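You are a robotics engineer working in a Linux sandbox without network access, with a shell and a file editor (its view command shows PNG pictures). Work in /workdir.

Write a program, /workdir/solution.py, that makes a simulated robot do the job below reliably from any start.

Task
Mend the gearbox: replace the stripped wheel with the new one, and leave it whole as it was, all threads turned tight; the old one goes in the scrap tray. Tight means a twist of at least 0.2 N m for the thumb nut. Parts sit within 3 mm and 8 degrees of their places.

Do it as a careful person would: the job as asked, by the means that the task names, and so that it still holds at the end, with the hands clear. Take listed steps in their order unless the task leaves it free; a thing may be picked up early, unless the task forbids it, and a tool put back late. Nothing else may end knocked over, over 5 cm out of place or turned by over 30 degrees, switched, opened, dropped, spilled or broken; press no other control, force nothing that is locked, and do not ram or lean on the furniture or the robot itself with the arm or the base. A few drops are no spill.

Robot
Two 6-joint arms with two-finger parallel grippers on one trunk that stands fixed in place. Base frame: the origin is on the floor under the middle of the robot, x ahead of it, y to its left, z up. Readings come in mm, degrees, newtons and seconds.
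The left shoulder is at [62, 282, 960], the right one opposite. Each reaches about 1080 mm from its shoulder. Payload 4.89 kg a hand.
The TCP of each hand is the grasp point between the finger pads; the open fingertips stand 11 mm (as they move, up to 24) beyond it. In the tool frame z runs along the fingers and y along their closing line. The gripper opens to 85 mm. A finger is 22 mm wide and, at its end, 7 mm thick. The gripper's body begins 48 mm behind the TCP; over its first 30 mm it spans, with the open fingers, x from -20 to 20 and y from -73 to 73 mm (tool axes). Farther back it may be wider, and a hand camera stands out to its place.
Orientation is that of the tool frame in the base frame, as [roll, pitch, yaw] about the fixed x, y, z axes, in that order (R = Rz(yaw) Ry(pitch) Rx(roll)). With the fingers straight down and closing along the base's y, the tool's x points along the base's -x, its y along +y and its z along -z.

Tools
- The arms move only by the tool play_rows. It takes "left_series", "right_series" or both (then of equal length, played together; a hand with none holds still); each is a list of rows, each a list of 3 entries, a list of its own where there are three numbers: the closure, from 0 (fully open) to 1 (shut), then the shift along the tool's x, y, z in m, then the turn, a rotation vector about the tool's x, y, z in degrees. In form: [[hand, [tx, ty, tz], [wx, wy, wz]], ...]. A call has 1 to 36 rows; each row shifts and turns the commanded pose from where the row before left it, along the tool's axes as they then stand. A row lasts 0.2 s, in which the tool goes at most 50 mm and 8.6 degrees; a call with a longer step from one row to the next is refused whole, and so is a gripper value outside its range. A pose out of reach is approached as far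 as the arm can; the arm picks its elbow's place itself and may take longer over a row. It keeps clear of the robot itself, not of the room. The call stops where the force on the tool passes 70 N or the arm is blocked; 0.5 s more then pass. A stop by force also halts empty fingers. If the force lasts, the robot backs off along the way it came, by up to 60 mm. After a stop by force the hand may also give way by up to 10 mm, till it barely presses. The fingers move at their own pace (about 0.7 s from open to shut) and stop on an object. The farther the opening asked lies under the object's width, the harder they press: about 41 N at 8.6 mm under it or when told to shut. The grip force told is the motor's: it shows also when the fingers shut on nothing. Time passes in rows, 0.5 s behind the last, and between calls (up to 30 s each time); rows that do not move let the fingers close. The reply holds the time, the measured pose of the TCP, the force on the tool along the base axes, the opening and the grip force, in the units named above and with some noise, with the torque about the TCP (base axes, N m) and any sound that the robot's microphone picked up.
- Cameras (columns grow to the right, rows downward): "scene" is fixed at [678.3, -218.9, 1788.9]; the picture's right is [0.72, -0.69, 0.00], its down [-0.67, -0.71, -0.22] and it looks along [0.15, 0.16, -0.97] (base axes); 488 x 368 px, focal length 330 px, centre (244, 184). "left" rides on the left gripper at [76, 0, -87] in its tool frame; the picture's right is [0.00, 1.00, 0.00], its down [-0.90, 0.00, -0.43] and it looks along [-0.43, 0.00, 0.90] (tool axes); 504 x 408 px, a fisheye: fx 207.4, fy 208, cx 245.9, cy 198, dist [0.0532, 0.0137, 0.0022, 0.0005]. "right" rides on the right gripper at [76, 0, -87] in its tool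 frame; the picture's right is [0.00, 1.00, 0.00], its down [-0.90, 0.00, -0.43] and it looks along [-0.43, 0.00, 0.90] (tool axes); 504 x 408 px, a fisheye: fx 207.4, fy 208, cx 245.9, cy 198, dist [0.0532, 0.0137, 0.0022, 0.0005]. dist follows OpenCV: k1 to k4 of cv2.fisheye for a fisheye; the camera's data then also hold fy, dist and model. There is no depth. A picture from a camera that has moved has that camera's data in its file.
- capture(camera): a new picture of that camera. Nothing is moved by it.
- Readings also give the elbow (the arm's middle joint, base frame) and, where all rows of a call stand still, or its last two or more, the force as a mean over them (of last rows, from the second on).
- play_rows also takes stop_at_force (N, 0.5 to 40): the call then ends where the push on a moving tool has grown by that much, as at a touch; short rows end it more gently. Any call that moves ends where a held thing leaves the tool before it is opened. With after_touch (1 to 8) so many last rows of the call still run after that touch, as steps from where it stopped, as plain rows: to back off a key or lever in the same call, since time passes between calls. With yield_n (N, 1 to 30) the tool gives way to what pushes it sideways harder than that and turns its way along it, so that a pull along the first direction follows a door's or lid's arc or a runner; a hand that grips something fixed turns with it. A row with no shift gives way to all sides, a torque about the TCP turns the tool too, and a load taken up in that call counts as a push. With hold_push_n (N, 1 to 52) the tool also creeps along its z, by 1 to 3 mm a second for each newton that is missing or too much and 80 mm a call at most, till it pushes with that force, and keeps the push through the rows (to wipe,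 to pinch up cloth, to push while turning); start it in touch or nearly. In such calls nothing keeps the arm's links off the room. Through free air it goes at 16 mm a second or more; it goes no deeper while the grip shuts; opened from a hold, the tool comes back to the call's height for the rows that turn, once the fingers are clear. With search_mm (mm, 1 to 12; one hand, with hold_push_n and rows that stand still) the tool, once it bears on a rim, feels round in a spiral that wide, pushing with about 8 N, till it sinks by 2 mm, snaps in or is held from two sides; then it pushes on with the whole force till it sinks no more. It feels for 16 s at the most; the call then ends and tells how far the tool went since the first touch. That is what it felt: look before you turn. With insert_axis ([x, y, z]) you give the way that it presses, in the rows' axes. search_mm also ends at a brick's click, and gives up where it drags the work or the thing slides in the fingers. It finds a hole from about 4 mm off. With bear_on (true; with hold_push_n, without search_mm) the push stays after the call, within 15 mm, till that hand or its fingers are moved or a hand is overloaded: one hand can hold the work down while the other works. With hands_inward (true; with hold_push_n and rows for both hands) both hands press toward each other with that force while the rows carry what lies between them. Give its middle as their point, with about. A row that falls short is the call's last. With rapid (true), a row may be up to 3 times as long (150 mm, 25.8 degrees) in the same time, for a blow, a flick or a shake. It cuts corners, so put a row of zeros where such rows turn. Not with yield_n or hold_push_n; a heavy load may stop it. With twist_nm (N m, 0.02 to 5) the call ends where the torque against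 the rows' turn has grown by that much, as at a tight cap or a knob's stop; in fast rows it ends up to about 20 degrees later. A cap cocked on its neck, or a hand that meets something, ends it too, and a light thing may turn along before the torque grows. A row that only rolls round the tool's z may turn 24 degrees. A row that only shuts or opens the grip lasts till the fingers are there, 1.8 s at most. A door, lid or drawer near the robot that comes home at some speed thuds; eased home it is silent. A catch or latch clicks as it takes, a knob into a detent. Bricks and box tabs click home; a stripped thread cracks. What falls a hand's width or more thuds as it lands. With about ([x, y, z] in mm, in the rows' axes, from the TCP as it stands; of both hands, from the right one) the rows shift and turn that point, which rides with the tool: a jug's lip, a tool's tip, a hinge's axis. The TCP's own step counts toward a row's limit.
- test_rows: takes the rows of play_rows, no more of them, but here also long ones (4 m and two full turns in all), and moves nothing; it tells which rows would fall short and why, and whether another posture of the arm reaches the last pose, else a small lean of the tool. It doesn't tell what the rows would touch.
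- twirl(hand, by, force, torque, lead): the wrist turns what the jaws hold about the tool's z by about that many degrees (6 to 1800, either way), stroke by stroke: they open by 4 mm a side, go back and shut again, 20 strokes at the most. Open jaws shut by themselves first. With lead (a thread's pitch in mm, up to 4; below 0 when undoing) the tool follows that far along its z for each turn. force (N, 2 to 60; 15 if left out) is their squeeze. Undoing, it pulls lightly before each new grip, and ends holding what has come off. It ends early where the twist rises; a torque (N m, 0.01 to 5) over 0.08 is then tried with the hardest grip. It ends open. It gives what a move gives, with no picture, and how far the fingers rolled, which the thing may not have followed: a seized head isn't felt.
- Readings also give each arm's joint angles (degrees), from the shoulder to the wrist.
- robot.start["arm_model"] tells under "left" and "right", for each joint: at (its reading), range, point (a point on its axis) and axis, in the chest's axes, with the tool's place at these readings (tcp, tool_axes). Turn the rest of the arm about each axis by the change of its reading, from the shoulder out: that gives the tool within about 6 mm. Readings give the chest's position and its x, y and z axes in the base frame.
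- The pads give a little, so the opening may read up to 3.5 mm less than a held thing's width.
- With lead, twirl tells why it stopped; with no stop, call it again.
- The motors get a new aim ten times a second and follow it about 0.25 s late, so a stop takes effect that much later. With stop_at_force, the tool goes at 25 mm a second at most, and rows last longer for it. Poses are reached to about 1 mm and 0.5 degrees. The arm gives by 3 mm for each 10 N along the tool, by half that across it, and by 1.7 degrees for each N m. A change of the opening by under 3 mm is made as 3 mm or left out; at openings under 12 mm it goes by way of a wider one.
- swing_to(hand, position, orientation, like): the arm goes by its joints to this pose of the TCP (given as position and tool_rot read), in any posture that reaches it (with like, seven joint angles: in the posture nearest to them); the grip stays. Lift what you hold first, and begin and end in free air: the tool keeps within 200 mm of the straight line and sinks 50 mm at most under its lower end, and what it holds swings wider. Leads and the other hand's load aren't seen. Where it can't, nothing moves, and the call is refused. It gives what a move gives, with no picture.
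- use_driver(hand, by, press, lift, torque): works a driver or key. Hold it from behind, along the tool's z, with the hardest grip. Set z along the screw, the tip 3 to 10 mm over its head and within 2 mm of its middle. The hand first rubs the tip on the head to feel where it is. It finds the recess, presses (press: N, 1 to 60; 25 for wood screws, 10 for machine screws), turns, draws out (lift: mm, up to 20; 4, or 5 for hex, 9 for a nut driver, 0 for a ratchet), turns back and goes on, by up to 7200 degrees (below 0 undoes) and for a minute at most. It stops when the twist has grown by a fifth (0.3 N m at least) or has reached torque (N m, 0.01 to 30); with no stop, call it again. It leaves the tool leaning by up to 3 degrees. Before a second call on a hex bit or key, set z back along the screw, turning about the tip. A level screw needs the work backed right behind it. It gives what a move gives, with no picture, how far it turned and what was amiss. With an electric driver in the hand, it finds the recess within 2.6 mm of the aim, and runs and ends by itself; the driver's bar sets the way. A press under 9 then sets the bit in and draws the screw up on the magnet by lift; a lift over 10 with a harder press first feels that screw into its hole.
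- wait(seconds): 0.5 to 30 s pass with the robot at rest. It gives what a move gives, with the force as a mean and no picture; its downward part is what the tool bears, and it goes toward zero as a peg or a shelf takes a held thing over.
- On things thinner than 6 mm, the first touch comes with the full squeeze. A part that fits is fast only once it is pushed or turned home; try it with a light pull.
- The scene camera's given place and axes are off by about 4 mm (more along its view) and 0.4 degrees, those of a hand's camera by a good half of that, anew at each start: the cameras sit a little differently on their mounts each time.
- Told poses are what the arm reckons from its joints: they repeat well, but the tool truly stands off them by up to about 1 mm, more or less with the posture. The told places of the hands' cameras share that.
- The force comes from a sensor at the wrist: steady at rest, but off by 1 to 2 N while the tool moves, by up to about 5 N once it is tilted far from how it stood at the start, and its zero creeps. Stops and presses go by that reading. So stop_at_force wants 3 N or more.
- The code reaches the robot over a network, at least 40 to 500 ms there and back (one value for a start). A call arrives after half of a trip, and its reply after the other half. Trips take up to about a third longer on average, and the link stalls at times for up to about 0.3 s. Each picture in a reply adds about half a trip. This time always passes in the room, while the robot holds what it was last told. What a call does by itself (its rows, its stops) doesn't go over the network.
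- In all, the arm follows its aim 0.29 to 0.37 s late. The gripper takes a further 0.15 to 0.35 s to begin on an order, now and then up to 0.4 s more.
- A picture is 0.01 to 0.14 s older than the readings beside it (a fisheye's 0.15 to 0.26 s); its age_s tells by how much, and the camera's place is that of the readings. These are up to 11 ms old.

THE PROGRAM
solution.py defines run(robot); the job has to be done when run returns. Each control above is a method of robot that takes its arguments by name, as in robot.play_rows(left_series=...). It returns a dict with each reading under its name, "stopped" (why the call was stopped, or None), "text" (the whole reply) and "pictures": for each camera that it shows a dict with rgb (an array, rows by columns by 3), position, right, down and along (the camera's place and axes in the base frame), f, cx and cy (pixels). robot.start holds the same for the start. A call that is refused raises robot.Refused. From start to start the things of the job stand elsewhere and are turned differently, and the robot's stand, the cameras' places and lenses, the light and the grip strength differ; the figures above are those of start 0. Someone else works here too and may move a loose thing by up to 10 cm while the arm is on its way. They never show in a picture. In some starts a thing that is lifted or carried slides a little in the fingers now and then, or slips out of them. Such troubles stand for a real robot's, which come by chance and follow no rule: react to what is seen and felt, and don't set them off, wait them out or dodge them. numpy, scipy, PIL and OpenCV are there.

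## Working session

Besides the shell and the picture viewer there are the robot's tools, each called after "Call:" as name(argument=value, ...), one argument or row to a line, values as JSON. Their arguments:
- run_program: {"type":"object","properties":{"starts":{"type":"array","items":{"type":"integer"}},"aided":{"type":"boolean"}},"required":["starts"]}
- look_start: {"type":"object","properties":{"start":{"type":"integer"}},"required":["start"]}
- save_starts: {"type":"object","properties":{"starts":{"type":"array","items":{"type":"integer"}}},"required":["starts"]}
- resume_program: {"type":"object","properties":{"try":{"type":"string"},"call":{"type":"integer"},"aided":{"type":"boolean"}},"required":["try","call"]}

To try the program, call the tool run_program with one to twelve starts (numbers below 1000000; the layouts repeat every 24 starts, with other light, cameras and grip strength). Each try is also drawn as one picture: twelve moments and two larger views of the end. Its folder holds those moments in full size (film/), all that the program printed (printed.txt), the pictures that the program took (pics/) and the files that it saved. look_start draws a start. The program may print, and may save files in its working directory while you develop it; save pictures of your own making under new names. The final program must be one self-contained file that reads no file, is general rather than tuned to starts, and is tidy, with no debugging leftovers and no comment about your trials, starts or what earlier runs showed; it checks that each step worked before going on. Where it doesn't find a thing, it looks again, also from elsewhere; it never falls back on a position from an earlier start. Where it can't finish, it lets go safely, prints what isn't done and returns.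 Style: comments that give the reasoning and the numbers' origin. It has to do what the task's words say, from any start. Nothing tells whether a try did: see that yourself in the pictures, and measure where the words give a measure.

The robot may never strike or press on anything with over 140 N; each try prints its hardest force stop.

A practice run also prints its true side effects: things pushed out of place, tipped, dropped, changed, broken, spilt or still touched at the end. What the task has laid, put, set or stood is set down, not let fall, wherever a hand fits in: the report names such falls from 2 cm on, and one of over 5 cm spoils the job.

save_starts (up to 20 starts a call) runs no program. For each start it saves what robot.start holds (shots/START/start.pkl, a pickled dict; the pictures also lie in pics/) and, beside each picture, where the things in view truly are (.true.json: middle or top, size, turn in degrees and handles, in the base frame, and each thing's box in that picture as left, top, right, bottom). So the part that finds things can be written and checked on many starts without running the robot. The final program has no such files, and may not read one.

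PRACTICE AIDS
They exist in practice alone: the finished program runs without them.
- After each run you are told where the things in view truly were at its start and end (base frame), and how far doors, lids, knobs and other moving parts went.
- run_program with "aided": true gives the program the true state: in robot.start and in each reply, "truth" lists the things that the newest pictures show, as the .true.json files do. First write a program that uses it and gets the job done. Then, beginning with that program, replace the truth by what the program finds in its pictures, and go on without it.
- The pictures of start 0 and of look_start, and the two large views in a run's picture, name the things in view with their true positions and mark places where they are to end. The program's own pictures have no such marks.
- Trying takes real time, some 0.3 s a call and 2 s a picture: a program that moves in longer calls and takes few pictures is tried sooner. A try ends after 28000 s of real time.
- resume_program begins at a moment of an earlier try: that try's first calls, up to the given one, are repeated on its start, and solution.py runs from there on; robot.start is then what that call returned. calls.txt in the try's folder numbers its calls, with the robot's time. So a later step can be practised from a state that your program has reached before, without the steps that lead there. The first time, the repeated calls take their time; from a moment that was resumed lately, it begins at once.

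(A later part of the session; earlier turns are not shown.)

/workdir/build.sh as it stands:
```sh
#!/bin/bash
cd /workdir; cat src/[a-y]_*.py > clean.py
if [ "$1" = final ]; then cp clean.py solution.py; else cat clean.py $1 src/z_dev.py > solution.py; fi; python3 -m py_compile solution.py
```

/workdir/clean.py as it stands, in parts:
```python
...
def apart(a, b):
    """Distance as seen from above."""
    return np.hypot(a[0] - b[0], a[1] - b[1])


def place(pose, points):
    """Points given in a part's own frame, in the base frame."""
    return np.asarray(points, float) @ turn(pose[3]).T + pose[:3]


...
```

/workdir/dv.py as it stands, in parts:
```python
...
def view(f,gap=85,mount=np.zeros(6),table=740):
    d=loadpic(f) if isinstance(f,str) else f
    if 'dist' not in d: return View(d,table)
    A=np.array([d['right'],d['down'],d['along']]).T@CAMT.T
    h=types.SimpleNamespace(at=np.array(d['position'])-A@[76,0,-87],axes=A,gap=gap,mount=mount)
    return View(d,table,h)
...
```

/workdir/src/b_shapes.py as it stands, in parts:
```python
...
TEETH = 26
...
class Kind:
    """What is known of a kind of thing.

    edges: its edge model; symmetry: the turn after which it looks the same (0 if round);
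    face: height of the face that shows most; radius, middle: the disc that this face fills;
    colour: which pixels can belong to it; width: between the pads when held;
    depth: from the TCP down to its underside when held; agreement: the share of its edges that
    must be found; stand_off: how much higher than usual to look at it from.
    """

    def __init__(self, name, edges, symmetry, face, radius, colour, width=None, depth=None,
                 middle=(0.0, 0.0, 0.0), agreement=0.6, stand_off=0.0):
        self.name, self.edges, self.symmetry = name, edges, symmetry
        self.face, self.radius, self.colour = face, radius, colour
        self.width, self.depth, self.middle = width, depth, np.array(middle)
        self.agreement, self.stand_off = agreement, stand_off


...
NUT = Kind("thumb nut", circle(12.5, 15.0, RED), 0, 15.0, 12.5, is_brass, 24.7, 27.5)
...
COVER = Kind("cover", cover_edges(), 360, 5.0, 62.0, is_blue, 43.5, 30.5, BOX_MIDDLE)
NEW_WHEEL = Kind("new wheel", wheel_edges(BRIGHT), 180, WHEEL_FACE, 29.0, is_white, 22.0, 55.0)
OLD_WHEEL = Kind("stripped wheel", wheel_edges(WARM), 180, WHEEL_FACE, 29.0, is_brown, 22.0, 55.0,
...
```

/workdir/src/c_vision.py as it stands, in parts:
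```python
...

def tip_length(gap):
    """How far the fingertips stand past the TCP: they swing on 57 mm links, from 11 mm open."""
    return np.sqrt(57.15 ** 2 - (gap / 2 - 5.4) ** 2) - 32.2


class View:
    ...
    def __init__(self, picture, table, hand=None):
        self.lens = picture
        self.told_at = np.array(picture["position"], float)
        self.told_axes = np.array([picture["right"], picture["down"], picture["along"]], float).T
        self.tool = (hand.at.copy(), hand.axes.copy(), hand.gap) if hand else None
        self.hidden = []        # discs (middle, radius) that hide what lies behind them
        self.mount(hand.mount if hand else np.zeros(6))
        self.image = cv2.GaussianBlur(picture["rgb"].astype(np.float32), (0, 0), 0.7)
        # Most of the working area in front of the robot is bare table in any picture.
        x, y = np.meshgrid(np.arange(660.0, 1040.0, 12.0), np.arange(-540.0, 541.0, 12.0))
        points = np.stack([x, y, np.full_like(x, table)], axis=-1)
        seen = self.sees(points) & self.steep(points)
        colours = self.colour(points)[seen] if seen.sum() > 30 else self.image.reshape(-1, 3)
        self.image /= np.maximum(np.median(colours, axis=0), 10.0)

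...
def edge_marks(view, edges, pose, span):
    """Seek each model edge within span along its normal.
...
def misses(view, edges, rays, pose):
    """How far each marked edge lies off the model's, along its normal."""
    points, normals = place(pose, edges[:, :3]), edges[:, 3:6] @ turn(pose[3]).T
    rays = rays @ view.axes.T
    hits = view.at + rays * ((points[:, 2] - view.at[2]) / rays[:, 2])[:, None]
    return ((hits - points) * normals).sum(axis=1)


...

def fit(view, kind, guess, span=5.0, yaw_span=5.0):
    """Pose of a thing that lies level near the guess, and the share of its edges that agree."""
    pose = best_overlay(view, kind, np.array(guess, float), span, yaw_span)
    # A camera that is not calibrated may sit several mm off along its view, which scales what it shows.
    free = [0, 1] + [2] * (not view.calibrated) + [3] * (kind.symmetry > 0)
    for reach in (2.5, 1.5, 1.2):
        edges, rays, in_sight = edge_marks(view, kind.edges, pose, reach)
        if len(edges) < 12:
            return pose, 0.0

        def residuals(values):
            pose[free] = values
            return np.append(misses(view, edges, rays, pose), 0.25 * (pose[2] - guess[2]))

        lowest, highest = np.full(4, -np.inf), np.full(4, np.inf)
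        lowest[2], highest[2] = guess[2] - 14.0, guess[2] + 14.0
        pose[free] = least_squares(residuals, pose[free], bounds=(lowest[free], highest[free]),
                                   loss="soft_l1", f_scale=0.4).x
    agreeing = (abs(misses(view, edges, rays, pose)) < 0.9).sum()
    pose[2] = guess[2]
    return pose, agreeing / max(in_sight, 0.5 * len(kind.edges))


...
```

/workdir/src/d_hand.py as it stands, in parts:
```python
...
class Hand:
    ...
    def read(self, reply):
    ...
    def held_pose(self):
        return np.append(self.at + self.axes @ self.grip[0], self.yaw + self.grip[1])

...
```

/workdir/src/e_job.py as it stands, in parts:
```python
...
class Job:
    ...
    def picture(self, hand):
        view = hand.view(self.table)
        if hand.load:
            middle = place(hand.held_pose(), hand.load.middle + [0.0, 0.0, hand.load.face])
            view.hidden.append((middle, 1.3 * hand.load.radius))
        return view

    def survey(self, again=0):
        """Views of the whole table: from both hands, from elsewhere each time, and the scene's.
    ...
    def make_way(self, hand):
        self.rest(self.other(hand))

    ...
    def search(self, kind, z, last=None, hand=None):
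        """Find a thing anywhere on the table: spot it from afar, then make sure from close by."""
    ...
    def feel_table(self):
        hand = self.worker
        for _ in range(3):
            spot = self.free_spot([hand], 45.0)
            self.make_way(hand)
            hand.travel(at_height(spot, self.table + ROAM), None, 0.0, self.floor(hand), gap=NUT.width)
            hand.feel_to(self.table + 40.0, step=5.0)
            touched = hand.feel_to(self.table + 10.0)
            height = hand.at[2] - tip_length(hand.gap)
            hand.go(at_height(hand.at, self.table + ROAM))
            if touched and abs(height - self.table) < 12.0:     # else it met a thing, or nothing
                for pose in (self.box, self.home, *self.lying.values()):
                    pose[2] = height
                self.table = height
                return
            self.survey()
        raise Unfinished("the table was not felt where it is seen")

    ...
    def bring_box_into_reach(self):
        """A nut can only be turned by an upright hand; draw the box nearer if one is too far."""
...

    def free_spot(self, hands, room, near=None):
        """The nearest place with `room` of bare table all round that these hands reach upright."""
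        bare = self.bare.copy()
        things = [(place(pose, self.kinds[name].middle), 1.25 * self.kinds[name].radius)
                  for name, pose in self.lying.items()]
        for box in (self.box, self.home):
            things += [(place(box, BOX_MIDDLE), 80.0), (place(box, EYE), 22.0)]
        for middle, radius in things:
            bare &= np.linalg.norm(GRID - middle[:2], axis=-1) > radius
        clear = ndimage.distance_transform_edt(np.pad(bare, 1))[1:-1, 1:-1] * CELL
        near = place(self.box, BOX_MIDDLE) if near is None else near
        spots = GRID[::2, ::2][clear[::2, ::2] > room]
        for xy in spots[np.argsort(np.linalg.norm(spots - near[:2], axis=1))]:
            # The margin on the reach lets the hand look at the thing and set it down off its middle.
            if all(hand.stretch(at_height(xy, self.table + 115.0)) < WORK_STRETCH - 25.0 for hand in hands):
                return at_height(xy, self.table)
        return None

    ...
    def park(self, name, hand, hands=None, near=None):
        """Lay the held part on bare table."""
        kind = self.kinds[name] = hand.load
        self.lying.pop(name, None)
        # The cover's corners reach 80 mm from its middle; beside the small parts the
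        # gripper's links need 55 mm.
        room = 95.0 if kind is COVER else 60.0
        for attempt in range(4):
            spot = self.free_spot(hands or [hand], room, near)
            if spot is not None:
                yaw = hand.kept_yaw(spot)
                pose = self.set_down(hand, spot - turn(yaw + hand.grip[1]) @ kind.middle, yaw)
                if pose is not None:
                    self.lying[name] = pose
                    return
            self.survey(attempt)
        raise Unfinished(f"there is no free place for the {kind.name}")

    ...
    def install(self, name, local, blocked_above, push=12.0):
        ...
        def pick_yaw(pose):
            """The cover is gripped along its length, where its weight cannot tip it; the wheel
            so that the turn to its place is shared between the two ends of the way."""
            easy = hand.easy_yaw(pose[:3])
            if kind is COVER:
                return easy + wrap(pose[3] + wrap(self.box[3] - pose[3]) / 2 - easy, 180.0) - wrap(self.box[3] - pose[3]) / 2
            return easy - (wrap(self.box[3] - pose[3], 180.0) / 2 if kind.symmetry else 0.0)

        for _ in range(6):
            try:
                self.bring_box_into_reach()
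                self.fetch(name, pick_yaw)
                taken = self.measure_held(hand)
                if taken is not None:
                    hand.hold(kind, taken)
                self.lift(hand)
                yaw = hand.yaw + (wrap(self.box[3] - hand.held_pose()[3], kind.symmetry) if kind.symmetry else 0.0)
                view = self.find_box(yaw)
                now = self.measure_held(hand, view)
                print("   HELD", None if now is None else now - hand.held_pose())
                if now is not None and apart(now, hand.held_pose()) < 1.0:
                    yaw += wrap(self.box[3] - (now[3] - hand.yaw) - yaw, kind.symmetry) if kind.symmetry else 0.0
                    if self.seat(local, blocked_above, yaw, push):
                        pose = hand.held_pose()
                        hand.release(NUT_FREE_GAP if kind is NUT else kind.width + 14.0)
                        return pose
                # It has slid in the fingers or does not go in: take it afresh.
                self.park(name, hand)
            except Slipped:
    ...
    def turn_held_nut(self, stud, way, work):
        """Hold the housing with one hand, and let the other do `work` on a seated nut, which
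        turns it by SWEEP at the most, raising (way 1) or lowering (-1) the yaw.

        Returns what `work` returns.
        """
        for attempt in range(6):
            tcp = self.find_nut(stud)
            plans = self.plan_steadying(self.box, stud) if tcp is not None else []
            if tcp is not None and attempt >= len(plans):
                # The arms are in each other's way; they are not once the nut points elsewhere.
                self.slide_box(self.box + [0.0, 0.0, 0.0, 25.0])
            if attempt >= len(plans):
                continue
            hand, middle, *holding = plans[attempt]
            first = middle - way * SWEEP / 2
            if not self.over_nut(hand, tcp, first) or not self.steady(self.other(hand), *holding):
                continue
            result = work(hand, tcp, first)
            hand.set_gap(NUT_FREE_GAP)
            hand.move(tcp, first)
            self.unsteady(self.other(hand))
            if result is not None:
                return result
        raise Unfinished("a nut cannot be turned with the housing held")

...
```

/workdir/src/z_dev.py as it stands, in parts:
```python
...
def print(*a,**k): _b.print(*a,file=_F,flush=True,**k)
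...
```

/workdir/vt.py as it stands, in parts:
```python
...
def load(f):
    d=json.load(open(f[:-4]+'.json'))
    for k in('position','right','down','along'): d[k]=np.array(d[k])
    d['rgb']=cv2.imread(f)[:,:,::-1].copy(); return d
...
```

```bash
cd /workdir && grep -n -B8 -A1 'HELD' runs/017_start0/log.txt | cut -c1-190 | head -120
```

```text
109-  feel_to 489 #239 to 799.5 {'step': 5.0} False l [889.3 280.8 799.5] y21.8 l0.1 F[0.1 0.4 0.4] T-0.02 gap35.6
110-  align 490 #240 l err [ 0.22 -0.21  0.22] -0.1
111-  feel_to 492 #241 to 795.5  False l [889.1 280.8 796.3] y21.8 l0.1 F[0.3 0.6 0.6] T-0.02 gap35.6
112-  grasp 494 #242 new wheel l [889.1 280.7 796.5] y21.8 l0.1 F[0.32 0.54 0.61] T-0.02 gap21.6 grip [ 0.14 -0.   56.02]
113-   fit494 #243 new wheel [889.19 281.46 740.48  12.76] q0.91 err [1.19 1.46] dz 0.5 yaw -0.2 tilt 0
114-  feel_to 497 #244 to 826.5 {'force': 9.0, 'step': 3.0} False l [889.2 280.9 827.1] y21.8 l0.1 F[-0.1  0.8 -1. ] T-0.03 gap21.6
115-   fit503 #248 housing [838.5   73.67 740.48 -31.47] q1.00 err [0.55 1.19] dz 0.5 yaw 0.5 tilt 0
116-   fit503 #248 new wheel [848.19   3.13 799.08 -97.79] q0.91 err [1.19 1.13] dz 1.1 yaw 0.2 tilt 0
117:   HELD [0.21 2.58 0.   0.25]
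118-  feel_to 509 #250 to 802.5 {'step': 5.0} False l [834.3 359.9 803.1] y-89.0 l0.0 F[0.5 0.5 0.1] T-0.01 gap21.6
--
122-  feel_to 522 #259 to 799.5 {'step': 5.0} False l [834.9 362.6 799.8] y-27.5 l0.1 F[-0.2  0.5  0.2] T-0.01 gap36.0
123-  align 523 #260 l err [0.08 0.24 0.32] 0.0
124-  feel_to 524 #261 to 795.5  False l [835.1 362.6 795.5] y-27.5 l0.1 F[0.3 0.3 0.5] T-0.01 gap36.0
125-  grasp 526 #262 new wheel l [835.2 362.5 795.5] y-27.5 l-0.4 F[0.03 0.49 0.63] T-0.02 gap22.0 grip [-0.24  0.   55.02]
126-   fit526 #263 new wheel [836.16 363.8  740.48 -97.87] q0.97 err [1.16 0.8 ] dz 0.5 yaw 0.1 tilt 0
127-  feel_to 529 #264 to 825.5 {'force': 9.0, 'step': 3.0} False l [835.1 362.7 825.7] y-27.5 l-0.4 F[ 0.1  0.1 -0.9] T-0.03 gap22.0
128-   fit534 #268 housing [839.09  73.73 740.48 -31.47] q1.00 err [1.13 1.24] dz 0.5 yaw 0.5 tilt 0
129-   fit534 #268 new wheel [911.73 139.6  800.88 -31.42] q0.91 err [0.73 1.6 ] dz 0.9 yaw 0.6 tilt 1
130:   HELD [ 1.55 -0.05  0.    0.05]
131-  feel_to 540 #270 to 801.5 {'step': 5.0} False l [835.8 358.3 802. ] y38.8 l0.1 F[ 0.2  0.2 -0.1] T-0.01 gap22.0
--
135-  feel_to 552 #278 to 799.5 {'step': 5.0} False l [837.1 359.8 799.2] y5.8 l-0.2 F[0.3 0.3 0.6] T-0.01 gap36.0
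136-  align 553 #279 l err [-0.05  0.17  0.02] 0.3
137-  feel_to 554 #280 to 795.5  False l [837.3 360.  795.3] y5.8 l-0.2 F[0.3 0.6 0.5] T0.00 gap36.0
138-  grasp 556 #281 new wheel l [837.3 360.  795.4] y5.3 l-0.2 F[0.23 0.42 0.85] T-0.02 gap22.0 grip [-0.35  0.   54.92]
139-   fit556 #282 new wheel [837.31 361.15 740.48 -31.04] q0.96 err [1.31 1.15] dz 1.5 yaw 1.0 tilt 1
140-  feel_to 559 #283 to 825.4 {'force': 9.0, 'step': 3.0} False l [837.2 360.  825.2] y5.3 l-0.2 F[ 0.4  0.3 -0.9] T-0.04 gap22.0
141-   fit563 #286 housing [839.26  74.04 740.48 -31.49] q1.00 err [1.31 1.55] dz 0.5 yaw 0.5 tilt 0
142-   fit563 #286 new wheel [905.13 145.88 800.68   9.65] q0.94 err [1.13 1.88] dz 1.7 yaw 0.7 tilt 1
143:   HELD [ 0.74 -0.25  0.   -0.01]
144-  align 568 #289 l err [ 0.34 -0.07  0.  ] -0.1
--
149-  feel_to 582 #297 to 777.0 {'step': 5.0} False l [745.4 -18.2 776.9] y-23.0 l-0.0 F[0.  0.3 0.5] T-0.02 gap43.2
150-  align 583 #298 l err [0.05 0.39 0.02] 0.1
151-  feel_to 584 #299 to 773.0  False l [745.4 -18.3 773.1] y-23.0 l-0.0 F[-0.1  0.4  0.6] T-0.02 gap43.2
152-  grasp 586 #300 bush l [745.4 -18.2 773.2] y-23.0 l-0.0 F[0.15 0.54 0.79] T-0.02 gap29.2 grip [ 0.02 -0.   32.72]
153-   fit586 #301 bush [745.79 -16.25 740.48 -31.39] q0.96 err [0.79 1.75] dz 0.5 yaw 0.0 tilt 0
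154-  feel_to 589 #302 to 803.2 {'force': 9.0, 'step': 3.0} False l [745.2 -18.1 802.6] y-23.0 l-0.0 F[ 0.1  0.4 -0.3] T-0.03 gap29.2
155-   fit594 #306 housing [838.65  73.45 740.48 -31.47] q0.99 err [0.69 0.96] dz 0.5 yaw 0.5 tilt 0
156-   fit594 #306 bush [866.15  20.97 800.09 -82.49] q0.73 err [1.15 2.97] dz 0.1 yaw 0.0 tilt 0
157:   HELD [-1.25  1.87  0.    0.  ]
158-  feel_to 599 #308 to 779.2 {'step': 5.0} False l [743.  -21.1 778.7] y-74.1 l0.1 F[-0.3  0.5  0.1] T-0.02 gap29.2
--
162-  feel_to 612 #317 to 777.0 {'step': 5.0} False l [743.9 -19.7 777.1] y-23.4 l-0.1 F[0.3 0.3 0.6] T-0.01 gap43.2
163-  align 613 #318 l err [-0.19  0.03  0.22] -0.1
164-  feel_to 614 #319 to 773.0  False l [743.8 -19.8 773.3] y-23.4 l-0.1 F[0.3 0.8 0.6] T-0.02 gap43.2
165-  grasp 616 #320 bush l [744.  -19.8 773.6] y-23.4 l0.3 F[-0.04  0.53  0.64] T-0.02 gap29.2 grip [ 0.36 -0.   33.12]
166-   fit616 #321 bush [744.1  -17.72 740.48 -82.49] q0.94 err [1.1  2.28] dz 0.5 yaw 0.0 tilt 0
167-  feel_to 620 #322 to 803.6 {'force': 9.0, 'step': 3.0} False l [743.1 -19.8 803.1] y-23.4 l0.3 F[ 0.1  0.3 -0.9] T-0.04 gap29.2
168-   fit624 #326 housing [838.66  73.66 740.48 -31.48] q0.99 err [0.71 1.17] dz 0.5 yaw 0.5 tilt 0
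169-   fit624 #326 bush [ 865.99   21.07  799.67 -132.79] q0.61 err [0.99 3.07] dz 0.7 yaw 0.0 tilt 0
170:   HELD [-0.78  1.86  0.    0.  ]
171-  feel_to 630 #328 to 779.6 {'step': 5.0} False l [743.6 -21.1 780.3] y-73.7 l0.1 F[0.4 0.3 0.2] T-0.01 gap29.2
--
175-  feel_to 644 #337 to 777.0 {'step': 5.0} False l [744.7 -19.7 776.8] y-23.3 l0.0 F[0.3 0.2 0.6] T-0.02 gap43.6
176-  align 644 #338 l err [ 0.35  0.1  -0.38] -0.1
177-  feel_to 646 #339 to 773.0  False l [744.6 -19.6 772.6] y-23.3 l0.0 F[-0.2  0.4  0.6] T-0.03 gap43.6
178-  grasp 648 #340 bush l [744.6 -19.6 772.7] y-23.3 l0.0 F[-0.06  0.31  0.93] T-0.02 gap29.5 grip [ 0.36  0.   32.22]
179-   fit648 #341 bush [ 744.47  -17.57  740.48 -132.79] q0.97 err [0.47 1.43] dz 0.5 yaw 0.0 tilt 0
180-  feel_to 651 #342 to 802.7 {'force': 9.0, 'step': 3.0} False l [744.5 -19.6 802.5] y-23.3 l0.0 F[ 0.2 -0.1 -0.5] T-0.05 gap29.5
181-   fit656 #346 housing [838.67  73.52 740.48 -31.47] q0.99 err [0.71 1.04] dz 0.5 yaw 0.5 tilt 0
182-   fit656 #346 bush [ 864.73   20.87  800.88 -183.39] q0.58 err [0.73 2.87] dz 0.9 yaw 0.0 tilt 0
183:   HELD [-1.34  1.82  0.    0.  ]
184-  feel_to 661 #348 to 778.7 {'step': 5.0} False l [743.3 -21.2 779.2] y-73.9 l-0.1 F[0.3 0.7 0.1] T-0.02 gap29.5
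--
188-  feel_to 674 #357 to 777.0 {'step': 5.0} False l [743.8 -19.6 776.1] y-23.1 l-0.2 F[0.  0.3 0.8] T-0.01 gap42.8
189-  align 678 #361 l err [-0.12 -0.31  0.62] 0.1
190-  feel_to 679 #362 to 773.0  False l [743.8 -19.1 772.7] y-23.1 l0.5 F[0.1 0.5 0.5] T-0.01 gap42.8
191-  grasp 681 #363 bush l [743.9 -19.1 772.7] y-23.1 l0.5 F[0.26 0.64 0.5 ] T-0.02 gap29.5 grip [ 0.18 -0.   32.22]
192-   fit681 #364 bush [ 744.66  -17.52  740.48 -183.39] q0.99 err [0.66 1.48] dz 0.5 yaw 0.0 tilt 0
193-  feel_to 684 #365 to 802.7 {'force': 9.0, 'step': 3.0} False l [743.5 -19.1 802.9] y-23.1 l0.4 F[ 0.7  0.4 -0.4] T-0.04 gap29.5
194-   fit689 #369 housing [838.63  73.79 740.48 -31.46] q0.99 err [0.68 1.3 ] dz 0.5 yaw 0.5 tilt 0
195-   fit689 #369 bush [ 864.88   19.97  800.37 -234.29] q0.62 err [0.88 1.97] dz 1.4 yaw 0.0 tilt 1
196:   HELD [-1.15  1.93  0.    0.  ]
197-  feel_to 694 #371 to 778.7 {'step': 5.0} False l [742.9 -20.8 778.6] y-74.0 l0.1 F[0.  0.3 0.2] T0.00 gap29.5
--
201-  feel_to 707 #380 to 777.0 {'step': 5.0} False l [744.4 -18.8 777. ] y-23.3 l-0.2 F[0.5 0.  0.7] T-0.01 gap42.8
202-  align 711 #384 l err [0.36 0.2  0.22] -0.1
203-  feel_to 712 #385 to 773.0  False l [744.3 -18.9 773.3] y-23.3 l-0.2 F[0.1 0.3 0.8] T-0.01 gap42.8
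204-  grasp 714 #386 bush l [744.3 -18.9 773.3] y-23.3 l-0.2 F[-0.06  0.25  0.79] T-0.01 gap29.2 grip [ 0.09  0.   32.82]
205-   fit714 #387 bush [ 744.67  -17.18  740.48 -234.29] q0.97 err [0.67 1.82] dz 0.5 yaw 0.0 tilt 0
206-  feel_to 717 #388 to 803.3 {'force': 9.0, 'step': 3.0} False l [744.4 -18.7 802.9] y-23.3 l-0.2 F[ 0.   0.4 -0.5] T-0.03 gap29.2
207-   fit722 #392 housing [838.82  73.68 740.48 -31.47] q0.99 err [0.87 1.2 ] dz 0.5 yaw 0.5 tilt 0
208-   fit722 #392 bush [ 865.04   21.01  800.49 -284.79] q0.65 err [1.04 3.01] dz 0.5 yaw 0.0 tilt 0
209:   HELD [-1.05  2.17  0.    0.  ]
210-  feel_to 728 #394 to 779.3 {'step': 5.0} False l [743.2 -20.5 778.6] y-73.8 l0.2 F[-0.1  0.7 -0.2] T-0.01 gap29.2
--
214-  feel_to 741 #403 to 777.0 {'step': 5.0} False l [744.  -19.2 777.2] y-23.3 l-0.3 F[0.  0.3 0.4] T-0.01 gap43.6
215-  align 742 #404 l err [-0.03 -0.34  0.32] -0.1
216-  feel_to 744 #405 to 773.0  False l [744.7 -19.9 773.3] y-23.3 l0.2 F[0.2 0.5 0.8] T0.00 gap43.6
217-  grasp 746 #406 bush l [744.7 -19.9 773.4] y-23.3 l0.2 F[0.14 0.37 0.84] T-0.01 gap29.2 grip [ 0.67  0.   32.92]
218-   fit746 #407 bush [ 744.36  -17.89  740.48 -284.79] q0.97 err [0.36 1.11] dz 0.5 yaw 0.0 tilt 0
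219-  feel_to 749 #408 to 803.4 {'force': 9.0, 'step': 3.0} False l [744.3 -19.7 803.3] y-23.3 l0.2 F[ 0.3  0.2 -0.7] T-0.02 gap29.2
220-   fit754 #412 housing [838.31  73.53 740.48 -31.5 ] q0.99 err [0.37 1.04] dz 0.5 yaw 0.5 tilt 0
221-   fit754 #412 bush [ 865.76   21.92  800.18 -335.39] q0.62 err [0.76 2.92] dz 0.2 yaw 0.0 tilt 0
222:   HELD [-0.96  1.73  0.    0.  ]
223-  feel_to 759 #414 to 779.4 {'step': 5.0} False l [743.7 -21.7 778.6] y-73.9 l-0.2 F[0.1 0.1 0. ] T-0.02 gap29.2
```

```bash
cd /workdir && sed -n 1,22p runs/017_start0/log.txt | cut -c1-170; echo ...; sed -n 143,162p runs/017_start0/log.txt | cut -c1-170; ls runs/017_start0/pics | sed -n 60,110p | tr '\n' ' '; cat runs/017_start0/pics/$(ls runs/017_start0/pics | grep left.json | tail -3 | head -1); cat dv.py
```

```text
STEP find the gearbox
  survey 11 #7 
   fit16 #9 cover [835.9   68.21 772.   -33.15] q0.99 err [2.28 1.51] dz 0.0 yaw -0.1 tilt 0
  feel_to 22 #11 to 780.0 {'step': 5.0} False l [740.5  10.1 779.1] y-0.2 l-0.1 F[0.3 0.1 0.7] T0.00 gap24.8
  feel_to 24 #12 to 750.0  True l [740.3  10.1 765. ] y-0.2 l-0.1 F[ 0.  -0.3  0.8] T0.02 gap24.8
   fit28 #15 cover [835.87  67.81 772.48 -33.18] q0.97 err [2.26 1.11] dz 0.5 yaw -0.2 tilt 0
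   fit32 #18 cover [834.    68.17 772.48 -33.09] q0.99 err [0.37 1.48] dz 0.5 yaw -0.1 tilt 0
   fit36 #21 cover [835.68  68.66 772.48 -33.12] q0.97 err [2.05 1.96] dz 0.5 yaw -0.1 tilt 0
   fit38 #23 cover [835.67  68.05 772.48 -33.21] q0.99 err [2.07 1.34] dz 0.5 yaw -0.2 tilt 0
   fit42 #26 cover [835.8   67.06 772.48 -33.14] q1.00 err [2.19 0.37] dz 0.5 yaw -0.1 tilt 0
   fit46 #29 cover [834.    66.58 772.48 -33.14] q0.98 err [ 0.38 -0.11] dz 0.5 yaw -0.1 tilt 0
   mount [-1.26 -1.66  0.04 -0.14  0.27  0.03] [834.89  67.62 772.48 -33.08] 0.12512475050979416
  prepare 46 #29 worker left table 740.5 {'new wheel': array([885.  , 277.5 , 740.48,   0.  ]), 'tray': array([ 715.  , -185.  ,  740.48,    0.  ])}
STEP undo nut 1
   fit47 #31 cover [834.75  67.6  772.48 -33.05] q0.98 err [1.11 0.92] dz 0.5 yaw -0.1 tilt 0
   fit47 #31 thumb nut [779.13  62.09 777.48   0.  ] q1.00 err [2.13 1.09] dz 0.5 yaw 0.0 tilt 0
  feel_to 53 #35 to 807.0 {'step': 4.0} False l [778.5  61.8 807.2] y-17.1 l0.1 F[ 0.1 -0.2  0.2] T0.02 gap36.7
  align 54 #36 l err [-0.28  0.04  0.22] -0.2
   fit64 #42 cover [835.38  68.14 772.48 -33.25] q0.98 err [1.78 1.43] dz 0.5 yaw 0.7 tilt 0
   fit65 #44 cover [835.44  68.12 772.48 -33.24] q0.98 err [1.84 1.41] dz 0.5 yaw 0.8 tilt 0
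   fit65 #44 thumb nut [779.36  62.27 777.48   0.  ] q1.00 err [2.36 1.27] dz 0.5 yaw 0.0 tilt 0
  feel_to 73 #48 to 807.0 {'step': 4.0} False l [778.7  61.8 807.3] y-179.0 l-0.1 F[0. 0. 0.] T0.00 gap36.7
...
   HELD [ 0.74 -0.25  0.   -0.01]
  align 568 #289 l err [ 0.34 -0.07  0.  ] -0.1
  feel_to 572 #290 to 792.8 {'force': 6.0} True l [839.1  72.7 797.9] y4.8 l0.1 F[0.7 0.2 1.1] T-0.02 gap22.0
  seat 572 #290 True
STEP put on the bush
   fit577 #294 bush [745.25 -18.49 740.48 -31.39] q1.00 err [1.25 1.51] dz 0.5 yaw 0.0 tilt 0
  feel_to 582 #297 to 777.0 {'step': 5.0} False l [745.4 -18.2 776.9] y-23.0 l-0.0 F[0.  0.3 0.5] T-0.02 gap43.2
  align 583 #298 l err [0.05 0.39 0.02] 0.1
  feel_to 584 #299 to 773.0  False l [745.4 -18.3 773.1] y-23.0 l-0.0 F[-0.1  0.4  0.6] T-0.02 gap43.2
  grasp 586 #300 bush l [745.4 -18.2 773.2] y-23.0 l-0.0 F[0.15 0.54 0.79] T-0.02 gap29.2 grip [ 0.02 -0.   32.72]
   fit586 #301 bush [745.79 -16.25 740.48 -31.39] q0.96 err [0.79 1.75] dz 0.5 yaw 0.0 tilt 0
  feel_to 589 #302 to 803.2 {'force': 9.0, 'step': 3.0} False l [745.2 -18.1 802.6] y-23.0 l-0.0 F[ 0.1  0.4 -0.3] T-0.03 gap29.2
   fit594 #306 housing [838.65  73.45 740.48 -31.47] q0.99 err [0.69 0.96] dz 0.5 yaw 0.5 tilt 0
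   fit594 #306 bush [866.15  20.97 800.09 -82.49] q0.73 err [1.15 2.97] dz 0.1 yaw 0.0 tilt 0
   HELD [-1.25  1.87  0.    0.  ]
  feel_to 599 #308 to 779.2 {'step': 5.0} False l [743.  -21.1 778.7] y-74.1 l0.1 F[-0.3  0.5  0.1] T-0.02 gap29.2
  feel_to 601 #309 to 767.2  True l [743.2 -21.2 773.1] y-74.1 l0.1 F[-0.2  0.2  1.1] T-0.01 gap29.2
  park 605 #311 bush [745.09 -20.3  740.48 -82.49]
   fit606 #313 bush [743.79 -19.83 740.48 -82.49] q1.00 err [0.79 1.17] dz 0.5 yaw 0.0 tilt 0
  feel_to 612 #317 to 777.0 {'step': 5.0} False l [743.9 -19.7 777.1] y-23.4 l-0.1 F[0.3 0.3 0.6] T-0.01 gap43.2
299_left.png 307_left.json 307_left.png 312_left.json 312_left.png 320_left.json 320_left.png 327_left.json 327_left.png 331_left.json 331_left.png 340_left.json 340_left.png 347_left.json 347_left.png 352_left.json 352_left.png 360_left.json 360_left.png 368_left.json 368_left.png 373_left.json 373_left.png 381_left.json 381_left.png 389_left.json 389_left.png 394_left.json 394_left.png 402_left.json 402_left.png 413_left.json 413_left.png 418_left.json 418_left.png 426_left.json 426_left.png 437_left.json 437_left.png 442_left.json 442_left.png 450_left.json 450_left.png 458_left.json 458_left.png 463_left.json 463_left.png 469_left.json 469_left.png 470_right.json 470_right.png {"position": [675.3, 11.2, 860.5], "right": [0.3964, 0.918, 0.0034], "down": [0.8266, -0.3586, 0.4337], "along": [0.3994, -0.1691, -0.9011], "f": 207.4, "cx": 245.9, "cy": 198.0, "fy": 208.0, "dist": [0.0532, 0.0137, 0.0022, 0.0005], "model": "fisheye", "age_s": 0.216}import numpy as np, cv2, json, types
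from scipy.spatial.transform import Rotation
ns={}
exec(''.join(open('/workdir/src/'+f).read() for f in ('a_head.py','b_shapes.py','c_vision.py')),globals())
CAMT=np.array([[0,1,0],[-.9023,0,-.4311],[-.4311,0,.9023]]).T
def loadpic(f):
    d=json.load(open(f[:-4]+'.json')); d['rgb']=cv2.imread(f)[:,:,::-1].copy(); return d
def view(f,gap=85,mount=np.zeros(6),table=740):
    d=loadpic(f) if isinstance(f,str) else f
    if 'dist' not in d: return View(d,table)
    A=np.array([d['right'],d['down'],d['along']]).T@CAMT.T
    h=types.SimpleNamespace(at=np.array(d['position'])-A@[76,0,-87],axes=A,gap=gap,mount=mount)
    return View(d,table,h)
def draw(v,kind=None,pose=None,sc=3,half=None,mask=False):
    im=v.lens['rgb'][:,:,::-1].copy()
    if mask:
        p=np.dstack([GRID,np.full(GRID.shape[:2],740.)]); u,w=v.project(p); s=v.sees(p)
        im[w[s].astype(int),u[s].astype(int),1]=255
    if kind is None: return im
    e,r,n=edge_marks(v,kind.edges,pose,1.2); m=misses(v,e,r,pose)
    u,w=v.project(place(pose,kind.edges[:,:3])); cu,cw=u.mean(),w.mean(); half=half or max(np.ptp(u),np.ptp(w))*.65+5
    k=200/half; M=np.array([[k,0,200-k*cu],[0,k,200-k*cw]])
    im=cv2.warpAffine(im,M,(400,400),flags=cv2.INTER_CUBIC)
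    for a,b in zip(u,w): cv2.circle(im,(int(k*a+M[0,2]+.5),int(k*b+M[1,2]+.5)),1,(255,0,255),-1)
    u,w=v.project(place(pose,e[:,:3]))
    for a,b,c in zip(u,w,m): cv2.circle(im,(int(k*a+M[0,2]+.5),int(k*b+M[1,2]+.5)),1,(0,255,0) if abs(c)<.9 else (0,0,255),-1)
    return im
def sheet(ims,f,cols=4):
    ims=[cv2.resize(i,ims[0].shape[1::-1]) for i in ims]
    while len(ims)%cols: ims.append(ims[0]*0)
    cv2.imwrite(f,np.vstack([np.hstack(ims[i:i+cols]) for i in range(0,len(ims),cols)]))
np.set_printoptions(precision=2,suppress=True,linewidth=160)
```

```bash
cd /workdir && cat > t1.py <<'E'
import pickle,numpy as np
from scipy.spatial.transform import Rotation as R
np.set_printoptions(precision=2,suppress=True,linewidth=160)
for s in range(0,8):
    d=pickle.load(open(f'shots/{s}/start.pkl','rb'))
    for side in('left','right'):
        A=R.from_euler('xyz',d[side+'_tool_rot'],degrees=True).as_matrix(); p=d['pictures'][side]
        C=np.array([p['right'],p['down'],p['along']]).T
        print(s,side,A.T@(np.array(p['position'])-d[side+'_position']),R.from_matrix(A.T@C).as_euler('zyx',degrees=True))
E
python3 t1.py; sed -n 296,310p runs/017_start0/calls.txt | cut -c1-250
```

```text
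0 left [ 74.95   1.2  -87.53] [ 90.05 -25.49  -0.01]
0 right [ 75.9   0.2 -86.7] [ 90.06 -25.58  -0.06]
1 left [ 77.5  -0.2 -87.4] [ 90.03 -25.52   0.02]
1 right [ 76.35   0.03 -86.97] [ 90.06 -25.47   0.02]
2 left [ 73.65  -0.48 -87.63] [ 90.03 -25.52  -0.02]
2 right [ 75.5   -0.17 -86.8 ] [ 90.04 -25.54   0.05]
3 left [ 75.9    1.43 -87.3 ] [ 89.98 -25.47  -0.07]
3 right [ 75.6    0.35 -86.9 ] [ 89.9  -25.49  -0.01]
4 left [ 77.    1.4 -87.5] [ 90.   -25.55  -0.07]
4 right [ 75.9   0.4 -86.6] [ 90.04 -25.53  -0.08]
5 left [ 76.4   1.8 -87.5] [ 90.01 -25.54  -0.02]
5 right [ 76.05   0.4  -86.87] [ 90.   -25.51   0.01]
6 left [ 76.4   1.2 -87.6] [ 90.09 -25.46   0.12]
6 right [ 76.05   0.03 -86.83] [ 90.09 -25.49   0.06]
7 left [ 74.9   2.  -87.7] [ 89.97 -25.55   0.04]
7 right [ 75.2   0.5 -86.7] [ 89.95 -25.54   0.04]
296 579.9 s play_rows
297 581.8 s play_rows
298 582.8 s play_rows
299 584.1 s play_rows
300 585.8 s play_rows
301 585.9 s capture
302 589.1 s play_rows
303 590.2 s play_rows
304 591.6 s play_rows
305 594.0 s play_rows
306 594.1 s capture
307 596.1 s play_rows
308 599.2 s play_rows
309 601.1 s play_rows
310 602.9 s play_rows
```

```bash
cd /workdir && grep 'prepare\|park\|slide_box' runs/017_start1/log.txt | cut -c1-220; ls runs/017_start1/pics | grep scene.png; python3 -c "
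import json
for t in json.load(open('shots/1/pics/000_scene.true.json')) if 1 else []: print(t)
" 2>/dev/null | cut -c1-220 || ls shots/1 shots/1/pics
```

```text
  prepare 44 #29 worker right table 739.2 {'new wheel': array([935.  ,  85.  , 739.18,   0.  ]), 'tray': array([ 830.  , -300.  ,  739.18,    0.  ])}
  park 157 #82 nut 1 [775.01  80.25 739.18  -7.3 ]
  park 271 #133 nut 2 [ 775.97 -474.93  739.18  -43.8 ]
  park 386 #183 nut 3 [ 920.51 -475.3   739.18  -40.1 ]
  park 416 #199 cover [ 839.71 -555.63  739.18 -109.92]
  park484 raised Unfinished('there is no free place for the bush')
    self.park(name, self.worker)
  File "solution.py", line 1069, in park
000_scene.png
008_scene.png
257_scene.png
264_scene.png
271_scene.png
278_scene.png
281_scene.png
time_s
things
```

```bash
cd /workdir && python3 -c "
import cv2
im=cv2.imread('runs/017_start1/pics/281_scene.png'); cv2.imwrite('v.png',cv2.resize(im,None,fx=2,fy=2,interpolation=cv2.INTER_CUBIC))
import json
for s in range(20):
    T=json.load(open(f'shots/{s}/pics/000_scene.true.json'))['things']
    if s==1: print([t['name'] for t in T])
    print(s,' '.join('%s(%d,%d,%d)'%(t['name'].split()[-1],*t['centre'][:2],t['yaw']) for t in T if t['name'] in('gear housing','new wheel','scrap tray','leaflet','instruction leaflet') or 'leaf' in t['name']))
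"
```

```text
Traceback (most recent call last):
  File "<string>", line 8, in <module>
    print(s,' '.join('%s(%d,%d,%d)'%(t['name'].split()[-1],*t['centre'][:2],t['yaw']) for t in T if t['name'] in('gear housing','new wheel','scrap tray','leaflet','instruction leaflet') or 'leaf' in t['name']))
            ~~~~~~~~^^^^^^^^^^^^^^^^^^^^^^^^^^^^^^^^^^^^^^^^^^^^^^^^^^^^^^^^^^^^^^^^^^^^^^^^^^^^^^^^^^^^^^^^^^^^^^^^^^^^^^^^^^^^^^^^^^^^^^^^^^^^^^^^^^^^^^^^^^^^^^^^^^^^^^^^^^^^^^^^^^^^^^^^^^^^^^^^^^^^^^^^^^^^^
  File "<string>", line 8, in <genexpr>
    print(s,' '.join('%s(%d,%d,%d)'%(t['name'].split()[-1],*t['centre'][:2],t['yaw']) for t in T if t['name'] in('gear housing','new wheel','scrap tray','leaflet','instruction leaflet') or 'leaf' in t['name']))
                                                            ~^^^^^^^^^^
KeyError: 'centre'
```

View /workdir/v.png

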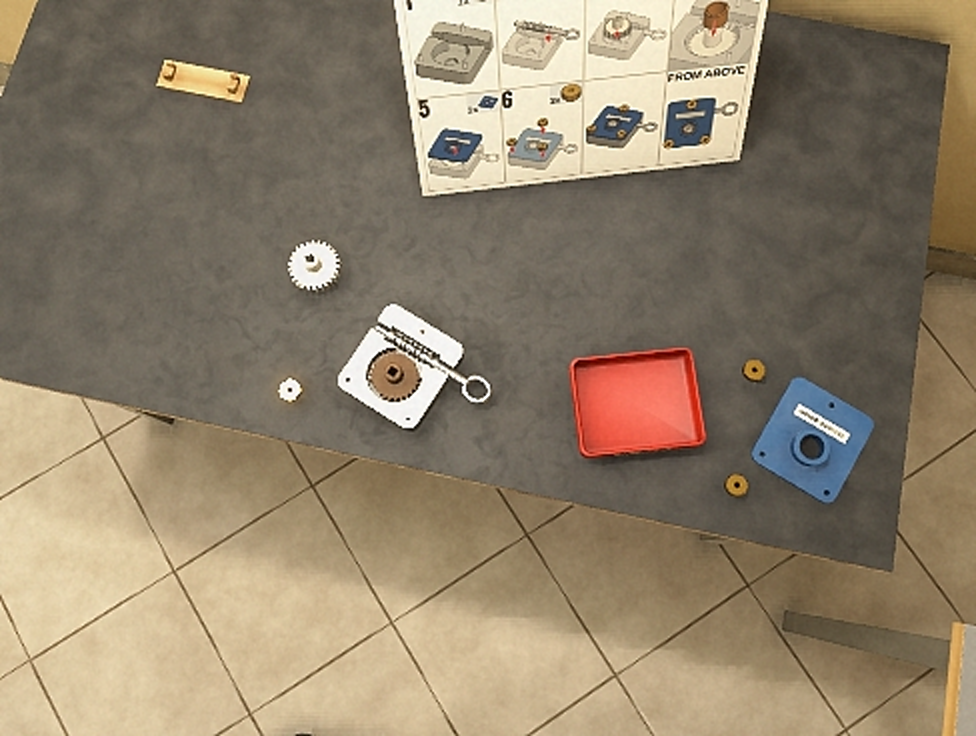

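```bash
cd /workdir && python3 - <<'E'
import re
def sub(f,a,b,n=1):
    s=open(f).read(); assert s.count(a)>=1,(f,a); open(f,'w').write(s.replace(a,b) if n==0 else s.replace(a,b,n))
f='src/c_vision.py'
sub(f,'''def tip_length(gap):''','''CAMERA = np.array([76.0, 0.0, -87.0])       # a hand camera's place in its tool's frame


def tip_length(gap):''')
sub(f,'''        self.told_at = np.array(picture["position"], float)
''','''        # A hand's picture tells a place that is up to 2 mm off the one that follows from the
        # tool's reading. The hand is steered by that reading, so it is the one to go by.
        self.told_at = hand.at + hand.axes @ CAMERA if hand else np.array(picture["position"], float)
''')
sub(f,'''    agreeing = (abs(misses(view, edges, rays, pose)) < 0.9).sum()
''','''    agreeing = (abs(misses(view, edges, rays, pose)) < 0.9).sum()
    if yaw_span > 90.0:
        pose = max((pose + [0.0, 0.0, 0.0, by] for by in kind.twins), key=lambda p: closeness(view, kind, p))
''')
sub(f,'''def fit(view, kind, guess''','''def closeness(view, kind, pose):
    edges, rays, _ = edge_marks(view, kind.edges, pose, 1.2)
    return np.maximum(1.0 - misses(view, edges, rays, pose) ** 2, 0.0).sum() if len(edges) else 0.0


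def fit(view, kind, guess''')
f='src/b_shapes.py'
sub(f,'''    must be found; stand_off: how much higher than usual to look at it from.
''','''    must be found; stand_off: how much higher than usual to look at it from; twins: turns after
    which it looks nearly the same.
''')
sub(f,'agreement=0.6, stand_off=0.0):','agreement=0.6, stand_off=0.0, twins=(0.0,)):')
sub(f,'self.agreement, self.stand_off = agreement, stand_off','self.agreement, self.stand_off, self.twins = agreement, stand_off, twins')
sub(f,'''is_white, 22.0, 55.0)''','''is_white, 22.0, 55.0,
                 twins=np.arange(TEETH // 2) * 360.0 / TEETH)''')
E
cat > t2.py <<'E'
from dv import *
import glob,re
for r in sorted(glob.glob('runs/017_start*')):
    L=open(r+'/log.txt').read()
    calls=[l.split() for l in open(r+'/calls.txt')]
    pics=sorted(glob.glob(r+'/pics/*_left.png')+glob.glob(r+'/pics/*_right.png'))
    m=re.search(r'mount \[(.*?)\]',L); mount=np.array(m.group(1).split(),float); w=re.search('worker (\w+)',L).group(1)
    for m in re.finditer(r'fit\d+ #(\d+) new wheel \[(.*?)\] q(\S+) err \[(.*?)\] dz (\S+) yaw (\S+)',L):
        p=np.array(m.group(2).split(),float)
        if p[2]>745: continue
        true=p[3]-float(m.group(6))
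        best=None
        for f in pics:
            d=json.load(open(f[:-4]+'.json'))
            if not 60<apart(d['position'],p)<140 or d['position'][2]>960: continue
            n=int(f.split('/')[-1][:3])
            if not int(m.group(1))-2<=n<=int(m.group(1))*1.25: continue
            v=view(f,85,mount if w in f else np.zeros(6)); q,a=fit(v,NEW_WHEEL,p,1.0,0.0)
            if a>.7 and apart(p,q)<.3 and abs(q[3]-p[3])<.4: best=(f,v,q); break
        if best is None: continue
        f,v,q=best; t=q[3]+round((true-q[3])/(360/26))*360/26
        print(f,'olderr',m.group(6),np.array([closeness(v,NEW_WHEEL,np.append(q[:3],t+k*360/26)) for k in range(13)]).round(0))
E
python3 t2.py
```

```text
runs/017_start0/pics/286_left.png olderr -0.2 [103.  87.  82.  79.  82.  86. 101.  98.  82.  80.  80.  83.  91.]
runs/017_start0/pics/307_left.png olderr 0.1 [112.  98.  84.  81.  82.  89. 107. 109.  89.  82.  80.  84.  94.]
runs/017_start0/pics/327_left.png olderr 1.0 [110.  95.  83.  80.  81.  88. 105. 106.  87.  81.  81.  84.  94.]
runs/017_start2/pics/291_left.png olderr -83.6 [103.  87.  77.  77.  78.  83. 100.  96.  79.  77.  78.  79.  90.]
runs/017_start2/pics/312_left.png olderr -82.7 [114.  99.  88.  87.  86.  90. 109. 110.  91.  87.  87.  88.  99.]
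runs/017_start2/pics/312_left.png olderr -82.7 [114.  99.  88.  87.  85.  91. 109. 110.  91.  87.  87.  87.  99.]
runs/017_start3/pics/286_left.png olderr -82.6 [103.  90.  80.  80.  81.  87. 100. 100.  80.  80.  80.  84.  91.]
runs/017_start3/pics/305_left.png olderr 83.9 [114.  99.  86.  82.  82.  89. 111. 109.  90.  83.  81.  85. 100.]
runs/017_start4/pics/309_left.png olderr -0.2 [105.  91.  77.  74.  74.  79. 100. 102.  81.  74.  75.  74.  90.]
runs/017_start6/pics/297_left.png olderr -82.8 [35. 33. 25. 22. 21. 30. 34. 35. 28. 23. 21. 26. 32.]
runs/017_start6/pics/299_left.png olderr -82.6 [22. 24. 22. 23. 19. 20. 21. 24. 23. 23. 21. 19. 20.]
runs/017_start6/pics/325_right.png olderr 0.0 [99. 86. 73. 71. 73. 79. 95. 95. 79. 72. 72. 75. 86.]/workdir/t2.py:7: SyntaxWarning: invalid escape sequence '\w'
  m=re.search(r'mount \[(.*?)\]',L); mount=np.array(m.group(1).split(),float); w=re.search('worker (\w+)',L).group(1)
```

```bash
cd /workdir && python3 - <<'E'
def sub(f,a,b,n=1):
    s=open(f).read(); assert s.count(a)>=1,(f,a); open(f,'w').write(s.replace(a,b) if n==0 else s.replace(a,b,n))
sub('src/c_vision.py','if yaw_span > 90.0:','if yaw_span > 3.0:')
f='src/e_job.py'
sub(f,'''    def free_spot(self, hands, room, near=None):
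        """The nearest place with `room` of bare table all round that these hands reach upright."""
        bare = self.bare.copy()
        things = [(place(pose, self.kinds[name].middle), 1.25 * self.kinds[name].radius)
                  for name, pose in self.lying.items()]
''','''    def free_spot(self, hands, room, near=None, kept=()):
        """The nearest place with `room` of bare table all round that these hands reach upright.

        kept: discs (middle, radius) to be kept free as well.
        """
        bare = self.bare.copy()
        things = [(place(pose, self.kinds[name].middle), 1.25 * self.kinds[name].radius)
                  for name, pose in self.lying.items()] + list(kept)
''')
sub(f,'''        # The cover's corners reach 80 mm from its middle; beside the small parts the
        # gripper's links need 55 mm.
        room = 95.0 if kind is COVER else 60.0
        for attempt in range(4):
            spot = self.free_spot(hands or [hand], room, near)
            if spot is not None:
''','''        for attempt in range(4):
            # The cover needs most room, so the nuts leave its place alone if they can.
            for_cover = self.free_spot([hand], COVER.room) if kind is NUT and self.covered else None
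            spot = None if for_cover is None else self.free_spot([hand], kind.room, near, [(for_cover, 80.0)])
            if spot is None:
                spot = self.free_spot(hands or [hand], kind.room, near)
            if spot is not None:
''')
sub(f,'''            spot = self.free_spot([hand], 45.0)
            self.make_way(hand)
''','''            spot = self.free_spot([hand], NUT.room)
            if spot is None:
                self.survey(1)
                continue
            self.make_way(hand)
''')
sub(f,'apart(now, hand.held_pose()) < 1.0:','(apart(now, hand.held_pose()) < 1.3 or attempt > 2):')
sub(f,'''        for _ in range(6):
            try:
                self.bring_box_into_reach()''','''        for attempt in range(6):
            try:
                self.bring_box_into_reach()''')
f='src/b_shapes.py'
sub(f,'''        self.agreement, self.stand_off, self.twins = agreement, stand_off, twins
''','''        self.agreement, self.stand_off, self.twins = agreement, stand_off, twins
        # Bare table wanted round its middle: the opened fingers span 42 mm either way at the
        # height of the housing, and corners reach 1.3 times the radius.
        self.room = max(45.0, 1.3 * radius + 12.0)
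''')
E
./build.sh
```

```text
(no output)
```

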